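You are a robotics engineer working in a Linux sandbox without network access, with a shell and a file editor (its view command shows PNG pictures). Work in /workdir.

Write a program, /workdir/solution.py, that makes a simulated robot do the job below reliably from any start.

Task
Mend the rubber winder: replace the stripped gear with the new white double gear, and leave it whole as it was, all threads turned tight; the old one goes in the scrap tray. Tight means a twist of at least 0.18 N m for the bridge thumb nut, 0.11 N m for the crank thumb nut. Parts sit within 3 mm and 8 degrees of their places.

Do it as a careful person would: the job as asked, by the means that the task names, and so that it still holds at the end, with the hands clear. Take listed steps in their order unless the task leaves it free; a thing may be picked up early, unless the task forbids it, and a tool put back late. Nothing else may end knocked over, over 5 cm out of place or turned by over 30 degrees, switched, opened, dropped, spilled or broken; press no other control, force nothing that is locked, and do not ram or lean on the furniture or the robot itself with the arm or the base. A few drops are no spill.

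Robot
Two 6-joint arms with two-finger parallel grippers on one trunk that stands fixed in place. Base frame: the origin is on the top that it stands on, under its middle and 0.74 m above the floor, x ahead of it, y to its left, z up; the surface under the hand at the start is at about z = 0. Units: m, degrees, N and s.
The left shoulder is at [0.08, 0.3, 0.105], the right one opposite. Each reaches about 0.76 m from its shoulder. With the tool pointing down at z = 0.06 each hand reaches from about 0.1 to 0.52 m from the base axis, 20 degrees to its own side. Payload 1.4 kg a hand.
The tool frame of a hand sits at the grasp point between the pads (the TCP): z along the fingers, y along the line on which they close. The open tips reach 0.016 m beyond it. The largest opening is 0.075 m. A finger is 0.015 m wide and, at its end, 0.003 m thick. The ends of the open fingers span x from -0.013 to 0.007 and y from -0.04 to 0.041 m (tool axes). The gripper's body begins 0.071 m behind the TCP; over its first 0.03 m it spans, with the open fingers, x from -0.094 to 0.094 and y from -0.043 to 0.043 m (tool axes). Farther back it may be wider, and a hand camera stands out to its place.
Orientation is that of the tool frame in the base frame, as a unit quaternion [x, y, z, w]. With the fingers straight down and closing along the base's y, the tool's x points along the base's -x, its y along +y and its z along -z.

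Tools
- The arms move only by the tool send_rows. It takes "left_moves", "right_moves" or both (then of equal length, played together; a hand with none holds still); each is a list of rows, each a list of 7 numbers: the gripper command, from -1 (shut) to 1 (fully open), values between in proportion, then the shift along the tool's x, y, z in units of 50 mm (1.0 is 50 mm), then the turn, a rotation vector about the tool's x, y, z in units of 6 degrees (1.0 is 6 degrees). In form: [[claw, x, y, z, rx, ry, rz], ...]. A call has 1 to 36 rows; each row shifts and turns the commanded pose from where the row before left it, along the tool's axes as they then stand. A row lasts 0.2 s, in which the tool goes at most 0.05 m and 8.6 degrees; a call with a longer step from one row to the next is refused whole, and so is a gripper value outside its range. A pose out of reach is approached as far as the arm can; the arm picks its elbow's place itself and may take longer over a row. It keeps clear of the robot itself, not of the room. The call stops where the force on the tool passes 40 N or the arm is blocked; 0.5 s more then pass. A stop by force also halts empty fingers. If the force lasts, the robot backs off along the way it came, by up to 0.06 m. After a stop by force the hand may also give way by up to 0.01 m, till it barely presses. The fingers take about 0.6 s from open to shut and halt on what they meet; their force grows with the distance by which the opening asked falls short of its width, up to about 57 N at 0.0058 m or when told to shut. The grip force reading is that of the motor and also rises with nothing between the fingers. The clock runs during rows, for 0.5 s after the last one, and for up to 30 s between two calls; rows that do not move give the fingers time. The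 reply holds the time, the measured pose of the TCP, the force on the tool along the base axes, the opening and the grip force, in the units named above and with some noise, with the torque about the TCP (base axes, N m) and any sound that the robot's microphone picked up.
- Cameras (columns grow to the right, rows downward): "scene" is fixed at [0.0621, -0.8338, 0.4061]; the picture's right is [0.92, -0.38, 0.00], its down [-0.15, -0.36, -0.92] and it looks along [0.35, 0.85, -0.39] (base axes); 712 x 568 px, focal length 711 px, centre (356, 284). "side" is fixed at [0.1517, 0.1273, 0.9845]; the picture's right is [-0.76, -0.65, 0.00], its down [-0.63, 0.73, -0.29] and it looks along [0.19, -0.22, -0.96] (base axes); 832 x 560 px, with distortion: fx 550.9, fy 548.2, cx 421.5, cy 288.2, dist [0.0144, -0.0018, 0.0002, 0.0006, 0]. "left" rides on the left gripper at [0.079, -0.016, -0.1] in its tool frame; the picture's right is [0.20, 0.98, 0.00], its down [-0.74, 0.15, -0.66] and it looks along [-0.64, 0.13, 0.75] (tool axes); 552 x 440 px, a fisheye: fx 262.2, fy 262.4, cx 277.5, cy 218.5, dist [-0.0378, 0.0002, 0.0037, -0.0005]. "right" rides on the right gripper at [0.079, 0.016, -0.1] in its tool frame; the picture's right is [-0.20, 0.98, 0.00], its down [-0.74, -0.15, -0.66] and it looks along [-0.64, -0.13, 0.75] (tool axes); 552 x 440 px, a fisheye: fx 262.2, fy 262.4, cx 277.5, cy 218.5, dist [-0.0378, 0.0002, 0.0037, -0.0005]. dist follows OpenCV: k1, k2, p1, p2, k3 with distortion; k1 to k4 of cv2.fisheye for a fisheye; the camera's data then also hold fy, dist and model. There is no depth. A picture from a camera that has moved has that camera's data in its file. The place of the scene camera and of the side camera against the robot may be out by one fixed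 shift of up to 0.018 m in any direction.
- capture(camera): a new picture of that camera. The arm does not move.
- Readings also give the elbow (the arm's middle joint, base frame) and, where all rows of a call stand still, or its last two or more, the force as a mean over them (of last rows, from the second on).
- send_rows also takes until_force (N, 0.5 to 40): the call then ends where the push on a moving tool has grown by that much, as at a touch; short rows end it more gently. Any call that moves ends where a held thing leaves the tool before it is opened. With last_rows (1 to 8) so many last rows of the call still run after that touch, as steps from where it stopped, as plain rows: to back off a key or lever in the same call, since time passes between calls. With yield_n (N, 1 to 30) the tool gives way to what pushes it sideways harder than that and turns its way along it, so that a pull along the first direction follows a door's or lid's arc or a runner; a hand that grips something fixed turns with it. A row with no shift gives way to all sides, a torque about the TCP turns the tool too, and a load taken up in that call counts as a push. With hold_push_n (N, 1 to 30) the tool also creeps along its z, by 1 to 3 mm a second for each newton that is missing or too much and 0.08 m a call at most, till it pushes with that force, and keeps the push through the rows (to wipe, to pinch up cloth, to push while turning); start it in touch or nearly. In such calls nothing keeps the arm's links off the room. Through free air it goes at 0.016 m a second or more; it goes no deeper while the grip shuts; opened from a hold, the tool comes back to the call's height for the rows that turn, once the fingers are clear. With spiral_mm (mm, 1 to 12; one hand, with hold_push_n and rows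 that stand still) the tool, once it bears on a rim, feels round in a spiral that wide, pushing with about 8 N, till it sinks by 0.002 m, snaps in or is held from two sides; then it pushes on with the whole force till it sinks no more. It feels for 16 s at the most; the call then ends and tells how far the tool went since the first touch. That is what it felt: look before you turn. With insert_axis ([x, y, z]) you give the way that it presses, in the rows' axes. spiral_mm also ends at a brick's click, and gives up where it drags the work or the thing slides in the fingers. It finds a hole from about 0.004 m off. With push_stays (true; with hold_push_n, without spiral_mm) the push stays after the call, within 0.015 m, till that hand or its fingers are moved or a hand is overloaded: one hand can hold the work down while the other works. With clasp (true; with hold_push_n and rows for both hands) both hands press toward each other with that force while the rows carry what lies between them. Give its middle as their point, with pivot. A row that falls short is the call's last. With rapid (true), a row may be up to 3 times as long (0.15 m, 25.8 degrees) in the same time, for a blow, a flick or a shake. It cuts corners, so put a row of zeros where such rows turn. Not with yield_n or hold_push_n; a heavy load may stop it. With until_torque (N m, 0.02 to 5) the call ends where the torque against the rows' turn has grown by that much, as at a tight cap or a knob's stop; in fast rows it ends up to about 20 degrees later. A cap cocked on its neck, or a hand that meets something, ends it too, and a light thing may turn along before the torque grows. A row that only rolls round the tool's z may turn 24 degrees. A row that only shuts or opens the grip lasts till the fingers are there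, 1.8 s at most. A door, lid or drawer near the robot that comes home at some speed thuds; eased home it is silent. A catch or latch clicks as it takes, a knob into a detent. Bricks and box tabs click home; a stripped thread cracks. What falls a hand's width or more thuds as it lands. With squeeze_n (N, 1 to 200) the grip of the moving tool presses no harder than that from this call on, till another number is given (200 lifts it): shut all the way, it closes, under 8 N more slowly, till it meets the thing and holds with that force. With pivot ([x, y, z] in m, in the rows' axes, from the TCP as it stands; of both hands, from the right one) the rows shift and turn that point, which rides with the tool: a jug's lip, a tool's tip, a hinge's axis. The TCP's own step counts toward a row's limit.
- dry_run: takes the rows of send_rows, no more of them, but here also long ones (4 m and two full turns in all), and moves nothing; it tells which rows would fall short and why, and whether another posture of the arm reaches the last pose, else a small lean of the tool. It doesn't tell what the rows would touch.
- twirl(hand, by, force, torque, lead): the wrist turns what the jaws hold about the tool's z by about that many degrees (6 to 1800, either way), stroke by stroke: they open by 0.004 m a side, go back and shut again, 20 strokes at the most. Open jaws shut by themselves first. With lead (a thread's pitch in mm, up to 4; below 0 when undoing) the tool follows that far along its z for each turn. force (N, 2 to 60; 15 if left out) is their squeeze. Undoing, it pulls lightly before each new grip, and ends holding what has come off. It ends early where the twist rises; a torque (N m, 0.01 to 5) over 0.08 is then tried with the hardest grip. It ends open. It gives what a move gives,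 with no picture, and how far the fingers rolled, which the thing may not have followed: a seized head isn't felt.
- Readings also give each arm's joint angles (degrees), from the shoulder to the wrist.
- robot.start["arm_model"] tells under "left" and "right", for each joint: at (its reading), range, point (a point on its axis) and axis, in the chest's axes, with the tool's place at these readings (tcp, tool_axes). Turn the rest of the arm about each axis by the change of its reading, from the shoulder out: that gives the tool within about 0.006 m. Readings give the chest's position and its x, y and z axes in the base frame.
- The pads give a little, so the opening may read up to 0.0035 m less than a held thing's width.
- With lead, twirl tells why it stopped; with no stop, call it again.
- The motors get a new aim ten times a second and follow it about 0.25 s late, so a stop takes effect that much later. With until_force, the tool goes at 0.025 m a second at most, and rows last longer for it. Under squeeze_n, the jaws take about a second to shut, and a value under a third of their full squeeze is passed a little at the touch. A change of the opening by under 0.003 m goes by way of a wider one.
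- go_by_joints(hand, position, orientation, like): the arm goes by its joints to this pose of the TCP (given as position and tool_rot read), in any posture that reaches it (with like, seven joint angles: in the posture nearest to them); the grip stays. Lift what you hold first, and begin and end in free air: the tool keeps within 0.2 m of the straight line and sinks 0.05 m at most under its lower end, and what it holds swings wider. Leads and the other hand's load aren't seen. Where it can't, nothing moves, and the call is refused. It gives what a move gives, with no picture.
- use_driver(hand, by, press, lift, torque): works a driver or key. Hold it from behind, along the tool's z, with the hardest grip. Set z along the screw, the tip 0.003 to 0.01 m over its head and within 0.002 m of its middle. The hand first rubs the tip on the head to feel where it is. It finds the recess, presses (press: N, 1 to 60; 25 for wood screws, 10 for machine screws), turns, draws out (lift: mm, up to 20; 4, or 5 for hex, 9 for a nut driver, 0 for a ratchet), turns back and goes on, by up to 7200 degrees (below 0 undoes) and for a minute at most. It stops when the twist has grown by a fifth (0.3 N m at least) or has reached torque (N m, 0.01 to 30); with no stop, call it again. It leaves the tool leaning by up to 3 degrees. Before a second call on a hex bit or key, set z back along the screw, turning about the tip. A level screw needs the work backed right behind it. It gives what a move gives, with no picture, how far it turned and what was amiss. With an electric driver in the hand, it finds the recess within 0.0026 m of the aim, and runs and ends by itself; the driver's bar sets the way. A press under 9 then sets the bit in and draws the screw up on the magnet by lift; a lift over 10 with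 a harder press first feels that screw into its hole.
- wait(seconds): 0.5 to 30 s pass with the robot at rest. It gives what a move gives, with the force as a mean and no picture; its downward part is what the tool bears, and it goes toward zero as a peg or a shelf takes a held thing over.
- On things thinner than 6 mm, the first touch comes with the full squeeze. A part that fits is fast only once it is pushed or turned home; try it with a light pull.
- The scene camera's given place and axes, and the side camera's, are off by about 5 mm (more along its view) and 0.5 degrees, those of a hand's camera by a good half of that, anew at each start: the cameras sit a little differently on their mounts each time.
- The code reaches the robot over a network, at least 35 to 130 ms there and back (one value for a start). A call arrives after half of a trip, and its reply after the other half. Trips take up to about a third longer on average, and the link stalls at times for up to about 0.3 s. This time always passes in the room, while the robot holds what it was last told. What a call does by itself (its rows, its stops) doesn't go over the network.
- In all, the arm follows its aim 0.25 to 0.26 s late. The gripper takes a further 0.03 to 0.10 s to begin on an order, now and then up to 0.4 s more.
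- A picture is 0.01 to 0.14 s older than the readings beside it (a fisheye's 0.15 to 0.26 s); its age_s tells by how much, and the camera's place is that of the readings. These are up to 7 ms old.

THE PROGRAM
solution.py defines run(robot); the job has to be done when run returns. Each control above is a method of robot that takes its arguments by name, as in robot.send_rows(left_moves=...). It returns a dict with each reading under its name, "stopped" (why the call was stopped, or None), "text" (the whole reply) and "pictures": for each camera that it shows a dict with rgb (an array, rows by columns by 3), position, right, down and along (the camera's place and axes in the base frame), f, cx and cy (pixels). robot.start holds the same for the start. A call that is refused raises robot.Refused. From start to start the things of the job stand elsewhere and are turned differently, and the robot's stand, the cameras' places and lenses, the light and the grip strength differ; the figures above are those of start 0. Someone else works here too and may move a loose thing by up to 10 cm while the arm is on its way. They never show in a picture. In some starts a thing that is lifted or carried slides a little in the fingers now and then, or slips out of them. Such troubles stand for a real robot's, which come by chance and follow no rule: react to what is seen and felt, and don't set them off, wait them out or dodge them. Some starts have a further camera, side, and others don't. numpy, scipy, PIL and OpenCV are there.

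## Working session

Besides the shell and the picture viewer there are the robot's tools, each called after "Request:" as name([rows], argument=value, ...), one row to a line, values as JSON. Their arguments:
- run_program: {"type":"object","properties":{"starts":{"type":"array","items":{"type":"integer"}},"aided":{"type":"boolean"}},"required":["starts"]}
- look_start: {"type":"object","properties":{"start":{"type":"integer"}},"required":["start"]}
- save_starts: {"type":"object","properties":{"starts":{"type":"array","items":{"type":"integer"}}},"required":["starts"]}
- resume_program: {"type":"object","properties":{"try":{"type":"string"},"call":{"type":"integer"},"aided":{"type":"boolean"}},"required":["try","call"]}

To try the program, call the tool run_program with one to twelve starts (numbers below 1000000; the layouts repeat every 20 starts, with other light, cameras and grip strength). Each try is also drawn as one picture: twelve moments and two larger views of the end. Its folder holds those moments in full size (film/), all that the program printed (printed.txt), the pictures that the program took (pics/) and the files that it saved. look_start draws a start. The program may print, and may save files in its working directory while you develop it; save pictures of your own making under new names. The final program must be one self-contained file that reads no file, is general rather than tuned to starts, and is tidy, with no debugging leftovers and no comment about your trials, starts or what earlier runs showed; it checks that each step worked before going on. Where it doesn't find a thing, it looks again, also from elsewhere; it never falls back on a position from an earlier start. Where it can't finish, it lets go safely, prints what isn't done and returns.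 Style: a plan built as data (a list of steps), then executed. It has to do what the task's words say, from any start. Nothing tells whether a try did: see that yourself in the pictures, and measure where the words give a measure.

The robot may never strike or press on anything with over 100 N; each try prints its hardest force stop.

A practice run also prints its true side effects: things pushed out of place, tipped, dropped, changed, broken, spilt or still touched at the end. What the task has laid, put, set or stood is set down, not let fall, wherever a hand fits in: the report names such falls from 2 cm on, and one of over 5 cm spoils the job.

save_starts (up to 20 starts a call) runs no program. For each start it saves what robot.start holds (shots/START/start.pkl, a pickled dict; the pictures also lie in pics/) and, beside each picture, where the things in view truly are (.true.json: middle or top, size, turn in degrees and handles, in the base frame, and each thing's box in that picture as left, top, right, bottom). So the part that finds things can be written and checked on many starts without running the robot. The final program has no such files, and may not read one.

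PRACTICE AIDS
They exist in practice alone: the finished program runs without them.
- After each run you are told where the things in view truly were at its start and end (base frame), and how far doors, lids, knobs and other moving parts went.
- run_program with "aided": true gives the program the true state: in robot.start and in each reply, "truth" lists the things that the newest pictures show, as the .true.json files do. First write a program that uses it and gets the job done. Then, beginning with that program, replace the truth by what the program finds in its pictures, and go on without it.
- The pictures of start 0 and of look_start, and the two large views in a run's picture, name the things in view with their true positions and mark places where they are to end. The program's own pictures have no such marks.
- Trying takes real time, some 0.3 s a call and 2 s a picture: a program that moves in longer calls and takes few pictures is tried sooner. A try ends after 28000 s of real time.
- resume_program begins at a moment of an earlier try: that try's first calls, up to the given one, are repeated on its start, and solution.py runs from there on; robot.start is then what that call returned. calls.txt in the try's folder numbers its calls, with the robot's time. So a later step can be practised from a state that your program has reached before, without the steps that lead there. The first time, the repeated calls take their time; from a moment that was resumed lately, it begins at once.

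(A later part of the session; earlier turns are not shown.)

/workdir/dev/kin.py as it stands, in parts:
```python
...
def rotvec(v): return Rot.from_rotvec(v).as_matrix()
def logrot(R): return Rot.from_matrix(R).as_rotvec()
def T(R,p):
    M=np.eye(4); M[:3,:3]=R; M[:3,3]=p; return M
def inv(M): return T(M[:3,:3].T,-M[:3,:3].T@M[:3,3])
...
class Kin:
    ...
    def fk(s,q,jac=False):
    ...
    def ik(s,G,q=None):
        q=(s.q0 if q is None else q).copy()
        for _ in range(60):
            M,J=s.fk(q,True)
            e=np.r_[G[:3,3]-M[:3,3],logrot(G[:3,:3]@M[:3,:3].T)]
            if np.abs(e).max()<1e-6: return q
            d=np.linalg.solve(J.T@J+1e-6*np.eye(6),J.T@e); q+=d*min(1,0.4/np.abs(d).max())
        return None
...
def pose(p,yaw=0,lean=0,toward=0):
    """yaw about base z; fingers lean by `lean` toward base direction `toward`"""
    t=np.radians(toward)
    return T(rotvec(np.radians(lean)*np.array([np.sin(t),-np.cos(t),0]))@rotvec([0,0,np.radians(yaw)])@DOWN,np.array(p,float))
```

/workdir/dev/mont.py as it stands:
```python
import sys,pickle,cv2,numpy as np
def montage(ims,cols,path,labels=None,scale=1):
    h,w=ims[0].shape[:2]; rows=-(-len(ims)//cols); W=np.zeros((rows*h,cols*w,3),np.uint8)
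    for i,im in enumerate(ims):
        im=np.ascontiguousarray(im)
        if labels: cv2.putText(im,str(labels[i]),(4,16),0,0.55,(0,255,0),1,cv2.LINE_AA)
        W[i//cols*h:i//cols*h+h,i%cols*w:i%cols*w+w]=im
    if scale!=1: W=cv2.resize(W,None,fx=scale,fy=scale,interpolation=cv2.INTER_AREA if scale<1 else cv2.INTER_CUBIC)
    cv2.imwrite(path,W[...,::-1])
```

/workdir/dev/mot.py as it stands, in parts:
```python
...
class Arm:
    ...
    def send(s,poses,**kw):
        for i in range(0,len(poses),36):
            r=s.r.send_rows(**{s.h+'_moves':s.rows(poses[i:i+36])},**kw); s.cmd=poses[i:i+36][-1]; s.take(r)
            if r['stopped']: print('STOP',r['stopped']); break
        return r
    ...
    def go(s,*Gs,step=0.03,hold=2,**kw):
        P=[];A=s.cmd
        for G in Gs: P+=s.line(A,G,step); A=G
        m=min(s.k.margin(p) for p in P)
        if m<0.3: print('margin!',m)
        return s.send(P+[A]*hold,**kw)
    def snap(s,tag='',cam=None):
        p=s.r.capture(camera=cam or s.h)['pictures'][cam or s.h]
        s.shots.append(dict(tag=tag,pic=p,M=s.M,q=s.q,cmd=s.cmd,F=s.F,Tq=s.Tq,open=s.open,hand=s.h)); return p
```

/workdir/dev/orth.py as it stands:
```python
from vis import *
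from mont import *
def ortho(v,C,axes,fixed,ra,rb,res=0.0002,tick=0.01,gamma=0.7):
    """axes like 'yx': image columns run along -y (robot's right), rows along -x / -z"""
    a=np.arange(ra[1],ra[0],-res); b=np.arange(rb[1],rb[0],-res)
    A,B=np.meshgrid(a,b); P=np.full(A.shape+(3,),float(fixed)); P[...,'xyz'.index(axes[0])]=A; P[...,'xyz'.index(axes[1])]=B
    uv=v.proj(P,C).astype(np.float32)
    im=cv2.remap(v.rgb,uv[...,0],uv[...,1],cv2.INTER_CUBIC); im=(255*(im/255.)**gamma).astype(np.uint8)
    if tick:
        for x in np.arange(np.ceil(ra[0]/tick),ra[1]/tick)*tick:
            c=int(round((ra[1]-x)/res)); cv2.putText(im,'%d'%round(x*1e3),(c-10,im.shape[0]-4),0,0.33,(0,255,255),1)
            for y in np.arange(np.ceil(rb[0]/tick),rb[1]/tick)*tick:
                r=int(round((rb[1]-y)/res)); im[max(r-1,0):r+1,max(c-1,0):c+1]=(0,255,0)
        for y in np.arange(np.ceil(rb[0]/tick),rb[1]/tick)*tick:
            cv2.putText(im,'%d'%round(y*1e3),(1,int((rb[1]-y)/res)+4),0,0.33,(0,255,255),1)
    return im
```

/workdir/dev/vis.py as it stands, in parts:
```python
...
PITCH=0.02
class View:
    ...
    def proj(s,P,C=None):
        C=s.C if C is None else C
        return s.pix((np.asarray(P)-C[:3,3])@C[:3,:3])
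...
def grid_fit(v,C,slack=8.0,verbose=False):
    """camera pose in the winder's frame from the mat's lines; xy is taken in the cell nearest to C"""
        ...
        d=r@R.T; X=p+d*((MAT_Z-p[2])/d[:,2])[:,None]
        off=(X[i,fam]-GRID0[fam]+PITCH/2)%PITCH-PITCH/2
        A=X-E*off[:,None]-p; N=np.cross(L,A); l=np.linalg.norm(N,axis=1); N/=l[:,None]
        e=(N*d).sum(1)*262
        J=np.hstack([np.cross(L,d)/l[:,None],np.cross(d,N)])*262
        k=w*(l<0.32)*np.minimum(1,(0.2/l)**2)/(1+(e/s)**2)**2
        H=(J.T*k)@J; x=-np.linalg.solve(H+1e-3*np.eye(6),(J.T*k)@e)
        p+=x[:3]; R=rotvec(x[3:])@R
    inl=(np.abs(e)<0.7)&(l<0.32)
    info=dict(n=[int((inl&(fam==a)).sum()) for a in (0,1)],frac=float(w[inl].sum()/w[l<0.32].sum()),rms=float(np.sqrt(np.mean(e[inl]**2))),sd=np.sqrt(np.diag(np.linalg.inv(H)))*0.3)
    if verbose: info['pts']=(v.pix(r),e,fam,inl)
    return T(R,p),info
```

View /workdir/pics/m1.png

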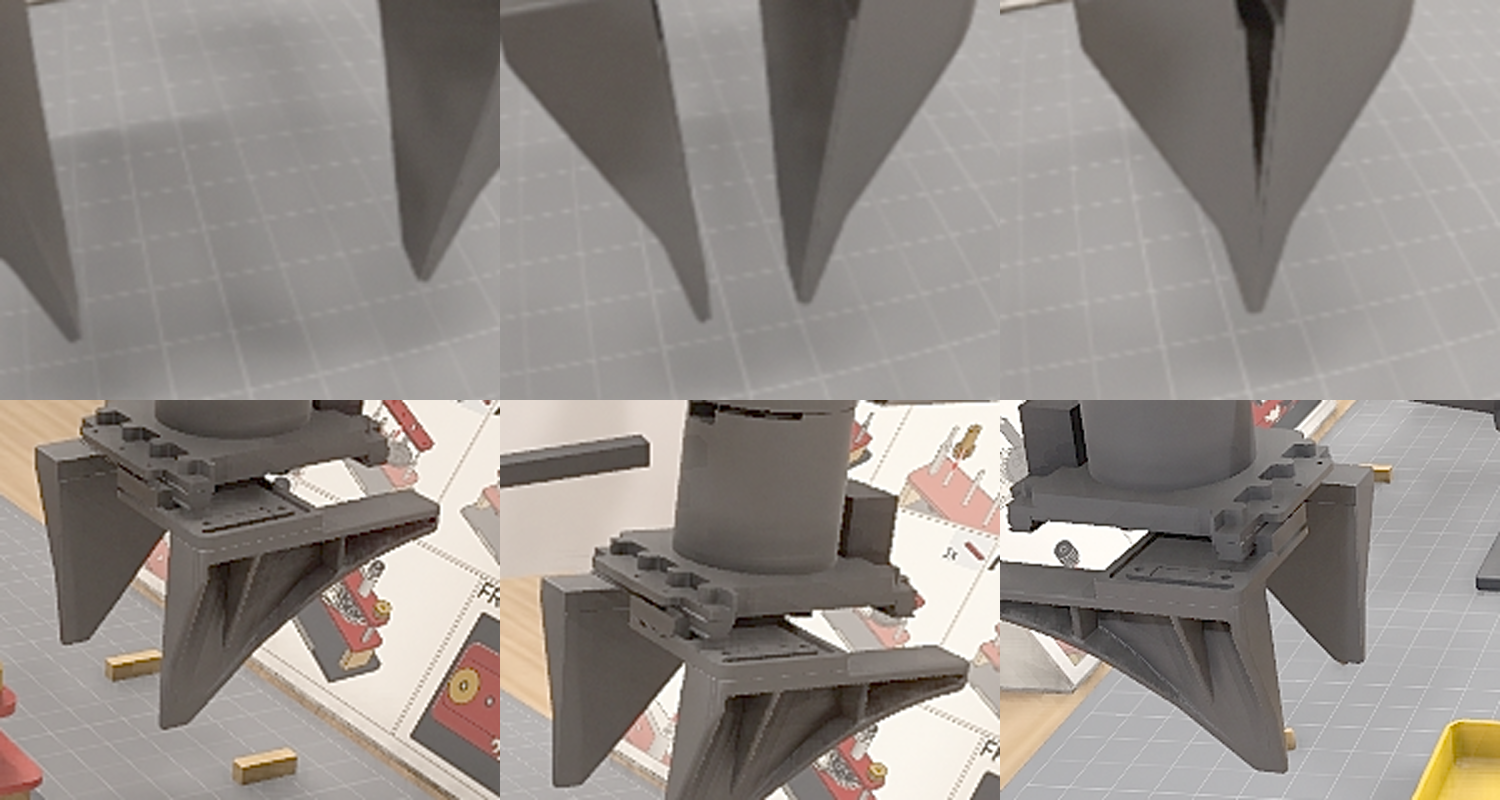

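```bash
cd /workdir; python3 - <<'E'
s=open('dev/vis.py').read()
s=s.replace("    inl=(np.abs(e)<0.7)","    p[:2]-=np.round((p-C[:3,3])[:2]/PITCH)*PITCH\n    inl=(np.abs(e)<0.7)")
open('dev/vis.py','w').write(s)
E
cat > dev/t6.py <<'E'
import sys; sys.path.insert(0,'dev')
from orth import *
from scipy.optimize import least_squares
np.set_printoptions(precision=2,suppress=True,linewidth=200)
S=pickle.load(open('dev/S3.pkl','rb'))
k=Kin(pickle.load(open('shots/0/start.pkl','rb')),'right')
X=np.mean([inv(s['M'])@View(s['pic']).read for s in S],0); X[:3,:3]=Rot.from_matrix(X[:3,:3]).as_matrix()
Q=[k.ik(View(s['pic']).read@inv(X)) for s in S]
def ex(v): return T(rotvec(v[3:]),v[:3])
def res(p,mode):
    out=[]
    for s,q in zip(S,Q):
        dq=p[:6].copy()
        if mode>1: dq+=p[15:21]*(q-np.mean(Q,0))
        M=k.fk(q+dq)@ex(p[9:15]); M[:3,3]-=np.array([0.355,-0.17,0])+p[6:9]
        Mt=s['C']@inv(X)
        out+=[(M[:3,3]-Mt[:3,3])*1e3,np.degrees(logrot(M[:3,:3]@Mt[:3,:3].T))*3]
    pri=np.r_[p[:6]/0.05,p[6:9]/np.array([0.05,0.05,0.003])*(1 if mode!=0 else 1000),p[9:12]/0.003,p[12:15]/0.005,p[15:]/0.03]
    return np.r_[np.concatenate(out),pri]
for mode in (0,1,2):
    r=least_squares(res,np.zeros(21),args=(mode,)); p=r.x
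    e=r.fun[:6*len(S)].reshape(-1,6)
    print(mode,'dq',np.degrees(p[:6]),'W',p[6:9]*1e3,'cam',p[9:12]*1e3,np.degrees(p[12:15]),'scale',p[15:]*100,'\n rms',e.std(0),'max',np.abs(e).max(0))
E
python3 dev/t6.py
cat > solution.py <<'E'
import sys; sys.path.insert(0,'/workdir/dev')
from mot import *
def run(robot):
    a=Arm(robot,'right')
    a.go(pose([0.40,-0.42,0.12],0,0,0),pose([0.40,-0.42,0.07],0,0,0))
    q=a.k.ik(a.cmd)
    for r in (0,-40,-80,-40,0,40,80,40,0):
        q1=q.copy(); q1[5]+=np.radians(r); a.go(a.k.fk(q1),hold=3); a.snap('roll')
    for c in (0.5,0,-0.5,-0.95):
        a.claw=c; a.send([a.cmd]*4); a.snap('claw')
    for z in (0.04,0.034,0.03,0.026,0.022,0.018,0.014,0.01,0.006,0.03,0.07):
        a.go(pose([0.40,-0.42,z],0,0,0),hold=3); a.snap('touch'); print(z,np.round(a.M[:3,3],4),a.F)
    pickle.dump(a.shots,open('shots.pkl','wb'))
E
```

```text
0 dq [ 0.67 -1.84  2.93 -3.89  0.11  0.87] W [0.1  0.01 0.  ] cam [ 5.32  0.46 -7.  ] [ 0.13 -0.38  0.01] scale [0. 0. 0. 0. 0. 0.] 
 rms [1.33 3.33 2.36 1.15 0.84 0.61] max [5.08 6.57 5.14 2.71 2.5  1.51]
1 dq [-0.06  0.07 -0.04 -3.28 -0.18  0.18] W [14.32  0.06  2.51] cam [ 2.41  0.76 -4.68] [ 0.2  -0.06 -0.  ] scale [0. 0. 0. 0. 0. 0.] 
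 rms [0.67 0.92 0.72 1.07 0.51 0.52] max [1.54 2.16 1.59 2.66 1.67 1.29]
2 dq [-0.09  0.09 -0.43 -2.97 -0.16  0.16] W [15.02  0.04  2.62] cam [ 2.48  0.86 -3.12] [ 0.16 -0.02 -0.  ] scale [-0.3   0.13 -0.17 -1.14  1.4  -0.21] 
 rms [0.6  0.79 0.7  1.07 0.53 0.44] max [1.23 1.91 1.3  2.54 1.33 0.82]
```

Request:
run_program(starts=[0,3,6])

```text
start 0: the program ran to its end; ended at 47 s after 49 calls; force stops 0; side effects: none; picture: runs/006_start0/film.png
truly, at the start (base frame, m): pinion middle [0.355, -0.12, 0.068], turned -90.0 degrees; white double gear middle [0.273, -0.405, 0.019], turned 171.0 degrees; drive gear middle [0.355, -0.2, 0.082], turned -90.0 degrees; gear bridge middle [0.355, -0.171, 0.086], turned -90.0 degrees; crank middle [0.355, -0.174, 0.115], turned -90.0 degrees; bridge thumb nut middle [0.355, -0.094, 0.096], turned -90.0 degrees; bridge thumb nut middle [0.355, -0.248, 0.096], turned -90.0 degrees; crank thumb nut middle [0.355, -0.2, 0.123], turned -90.0 degrees; stripped gear middle [0.355, -0.16, 0.063], turned -90.0 degrees; scrap tray top [0.325, 0.16, 0.013], turned -90.0 degrees; winder frame middle [0.355, -0.17, 0.071], turned -90.0 degrees; winder board middle [0.395, -0.17, 0.014], turned -90.0 degrees; scrap tray middle [0.325, 0.16, 0.022], turned -90.0 degrees; winder leaflet middle [0.685, -0.17, 0.133], turned -90.0 degrees; ring weight middle [0.335, -0.71, 0.01], turned -90.0 degrees; ring weight middle [0.27, -0.71, 0.01], turned -90.0 degrees
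truly, at the end (base frame, m): pinion middle [0.355, -0.12, 0.068], turned -90.0 degrees; white double gear middle [0.273, -0.405, 0.019], turned 171.0 degrees; drive gear middle [0.355, -0.2, 0.082], turned -90.0 degrees; gear bridge middle [0.355, -0.171, 0.086], turned -90.0 degrees; crank middle [0.355, -0.174, 0.115], turned -90.0 degrees; bridge thumb nut middle [0.355, -0.094, 0.096], turned -90.0 degrees; bridge thumb nut middle [0.355, -0.248, 0.096], turned -90.0 degrees; crank thumb nut middle [0.355, -0.2, 0.123], turned -90.0 degrees; stripped gear middle [0.355, -0.16, 0.063], turned -90.0 degrees; scrap tray top [0.325, 0.16, 0.013], turned -90.0 degrees; scrap tray middle [0.325, 0.16, 0.022], turned -90.0 degrees; winder frame middle [0.355, -0.17, 0.071], turned -90.0 degrees; winder board middle [0.395, -0.17, 0.014], turned -90.0 degrees; ring weight middle [0.335, -0.71, 0.01], turned -90.0 degrees; ring weight middle [0.27, -0.71, 0.01], turned -90.0 degrees; ring weight middle [0.335, -0.775, 0.01], turned -90.0 degrees
0.04 [ 0.4019 -0.4208  0.0477] [-0.26 -0.15  1.17]
0.034 [ 0.4033 -0.4209  0.0436] [ 0.13 -0.19  1.23]
0.03 [ 0.4028 -0.4208  0.0385] [0.11 0.11 0.95]
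0.026 [ 0.4033 -0.4207  0.0349] [-0.07 -0.19  1.41]
0.022 [ 0.4035 -0.4206  0.031 ] [0.17 0.01 1.19]
0.018 [ 0.4035 -0.4214  0.0262] [-0.3  -0.2   1.35]
0.014 [ 0.4036 -0.421   0.0254] [0.17 0.2  4.16]
0.01 [ 0.4034 -0.4214  0.0252] [ 2.   -0.16  8.54]
0.006 [ 0.4033 -0.4215  0.0251] [ 2.47  0.03 10.89]
0.03 [ 0.3976 -0.4198  0.0273] [-2.16  0.76 -0.47]
0.07 [ 0.3971 -0.4187  0.0576] [ 0.32  0.17 -1.34]

start 3: the program ran to its end; ended at 46 s after 49 calls; force stops 0; side effects: none; picture: runs/006_start3/film.png
truly, at the start (base frame, m): pinion middle [0.355, -0.12, 0.068], turned -90.0 degrees; white double gear middle [0.228, -0.278, 0.019], turned 159.0 degrees; drive gear middle [0.355, -0.2, 0.082], turned -90.0 degrees; gear bridge middle [0.355, -0.171, 0.086], turned -90.0 degrees; crank middle [0.355, -0.174, 0.115], turned -90.0 degrees; bridge thumb nut middle [0.355, -0.094, 0.096], turned -90.0 degrees; bridge thumb nut middle [0.355, -0.248, 0.096], turned -90.0 degrees; crank thumb nut middle [0.355, -0.2, 0.123], turned -90.0 degrees; stripped gear middle [0.355, -0.16, 0.063], turned -90.0 degrees; scrap tray top [0.325, 0.16, 0.013], turned -90.0 degrees; winder frame middle [0.355, -0.17, 0.071], turned -90.0 degrees; winder board middle [0.395, -0.17, 0.014], turned -90.0 degrees; scrap tray middle [0.325, 0.16, 0.022], turned -90.0 degrees; winder leaflet middle [0.685, -0.17, 0.133], turned -90.0 degrees; ring weight middle [0.335, -0.71, 0.01], turned -90.0 degrees
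truly, at the end (base frame, m): pinion middle [0.355, -0.12, 0.068], turned -90.0 degrees; white double gear middle [0.228, -0.278, 0.019], turned 159.0 degrees; drive gear middle [0.355, -0.2, 0.082], turned -90.0 degrees; gear bridge middle [0.355, -0.171, 0.086], turned -90.0 degrees; crank middle [0.355, -0.174, 0.115], turned -90.0 degrees; bridge thumb nut middle [0.355, -0.094, 0.096], turned -90.0 degrees; bridge thumb nut middle [0.355, -0.248, 0.096], turned -90.0 degrees; crank thumb nut middle [0.355, -0.2, 0.123], turned -90.0 degrees; stripped gear middle [0.355, -0.16, 0.063], turned -90.0 degrees; scrap tray top [0.325, 0.16, 0.013], turned -90.0 degrees; scrap tray middle [0.325, 0.16, 0.022], turned -90.0 degrees; winder board middle [0.395, -0.17, 0.014], turned -90.0 degrees; winder frame middle [0.355, -0.17, 0.071], turned -90.0 degrees; ring weight middle [0.335, -0.71, 0.01], turned -90.0 degrees; ring weight middle [0.27, -0.71, 0.01], turned -90.0 degrees; ring weight middle [0.335, -0.775, 0.01], turned -90.0 degrees
0.04 [ 0.4016 -0.4198  0.046 ] [ 0.28 -0.21  1.2 ]
0.034 [ 0.402  -0.4203  0.0417] [0.29 0.1  1.3 ]
0.03 [ 0.4024 -0.42    0.0386] [0.34 0.36 1.39]
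0.026 [ 0.402  -0.4199  0.0351] [-0.28  0.14  1.23]
0.022 [ 0.4022 -0.4204  0.0315] [0.03 0.07 1.09]
0.018 [ 0.4031 -0.42    0.0276] [ 0.24 -0.09  1.6 ]
0.014 [ 0.4025 -0.4202  0.0252] [0.28 0.24 3.36]
0.01 [ 0.4025 -0.4204  0.0249] [ 1.87 -0.13  7.06]
0.006 [ 0.4026 -0.4205  0.0247] [ 2.37 -0.68  9.85]
0.03 [ 0.3975 -0.4185  0.0271] [-2.3   0.86 -0.52]
0.07 [ 0.3973 -0.4184  0.0592] [-0.43  0.24 -1.67]

start 6: the program ran to its end; ended at 45 s after 49 calls; force stops 0; side effects: none; picture: runs/006_start6/film.png
truly, at the start (base frame, m): pinion middle [0.355, -0.12, 0.068], turned -90.0 degrees; white double gear middle [0.232, -0.269, 0.019], turned 118.0 degrees; drive gear middle [0.355, -0.2, 0.082], turned -90.0 degrees; gear bridge middle [0.355, -0.171, 0.086], turned -90.0 degrees; crank middle [0.355, -0.174, 0.115], turned -90.0 degrees; bridge thumb nut middle [0.355, -0.094, 0.096], turned -90.0 degrees; bridge thumb nut middle [0.355, -0.248, 0.096], turned -90.0 degrees; crank thumb nut middle [0.355, -0.2, 0.123], turned -90.0 degrees; stripped gear middle [0.355, -0.16, 0.063], turned -90.0 degrees; scrap tray top [0.325, 0.16, 0.013], turned -90.0 degrees; winder frame middle [0.355, -0.17, 0.071], turned -90.0 degrees; winder board middle [0.395, -0.17, 0.014], turned -90.0 degrees; scrap tray middle [0.325, 0.16, 0.022], turned -90.0 degrees; winder leaflet middle [0.685, -0.17, 0.133], turned -90.0 degrees; glider wing board middle [0.36, -0.075, -0.093], turned -90.0 degrees; ring weight middle [0.335, -0.71, 0.01], turned -90.0 degrees
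truly, at the end (base frame, m): pinion middle [0.355, -0.12, 0.068], turned -90.0 degrees; white double gear middle [0.232, -0.269, 0.019], turned 118.0 degrees; drive gear middle [0.355, -0.2, 0.082], turned -90.0 degrees; gear bridge middle [0.355, -0.171, 0.086], turned -90.0 degrees; crank middle [0.355, -0.174, 0.115], turned -90.0 degrees; bridge thumb nut middle [0.355, -0.094, 0.096], turned -90.0 degrees; bridge thumb nut middle [0.355, -0.248, 0.096], turned -90.0 degrees; crank thumb nut middle [0.355, -0.2, 0.123], turned -90.0 degrees; stripped gear middle [0.355, -0.16, 0.063], turned -90.0 degrees; scrap tray top [0.325, 0.16, 0.013], turned -90.0 degrees; scrap tray middle [0.325, 0.16, 0.022], turned -90.0 degrees; winder frame middle [0.355, -0.17, 0.071], turned -90.0 degrees; winder board middle [0.395, -0.17, 0.014], turned -90.0 degrees; ring weight middle [0.335, -0.71, 0.01], turned -90.0 degrees; ring weight middle [0.27, -0.71, 0.01], turned -90.0 degrees; ring weight middle [0.335, -0.775, 0.01], turned -90.0 degrees
0.04 [ 0.4013 -0.4191  0.0473] [ 0.38 -0.23  1.17]
0.034 [ 0.4016 -0.4196  0.0432] [0.31 0.28 1.22]
0.03 [ 0.4024 -0.4195  0.0387] [0.26 0.33 1.22]
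0.026 [ 0.4025 -0.4194  0.0352] [0.1  0.07 1.1 ]
0.022 [ 0.403  -0.4195  0.0312] [-0.05  0.3   1.16]
0.018 [ 0.403  -0.4193  0.0265] [ 0.66 -0.24  1.5 ]
0.014 [ 0.403  -0.4193  0.0244] [ 0.71 -0.01  3.53]
0.01 [ 0.4031 -0.4193  0.0242] [ 0.95 -0.12  6.45]
0.006 [ 0.4031 -0.4194  0.0241] [ 1.79 -0.42  8.55]
0.03 [ 0.3971 -0.4181  0.0266] [-2.21  0.33 -0.67]
0.07 [ 0.3971 -0.418   0.0587] [-0.07  0.01 -1.28]
```

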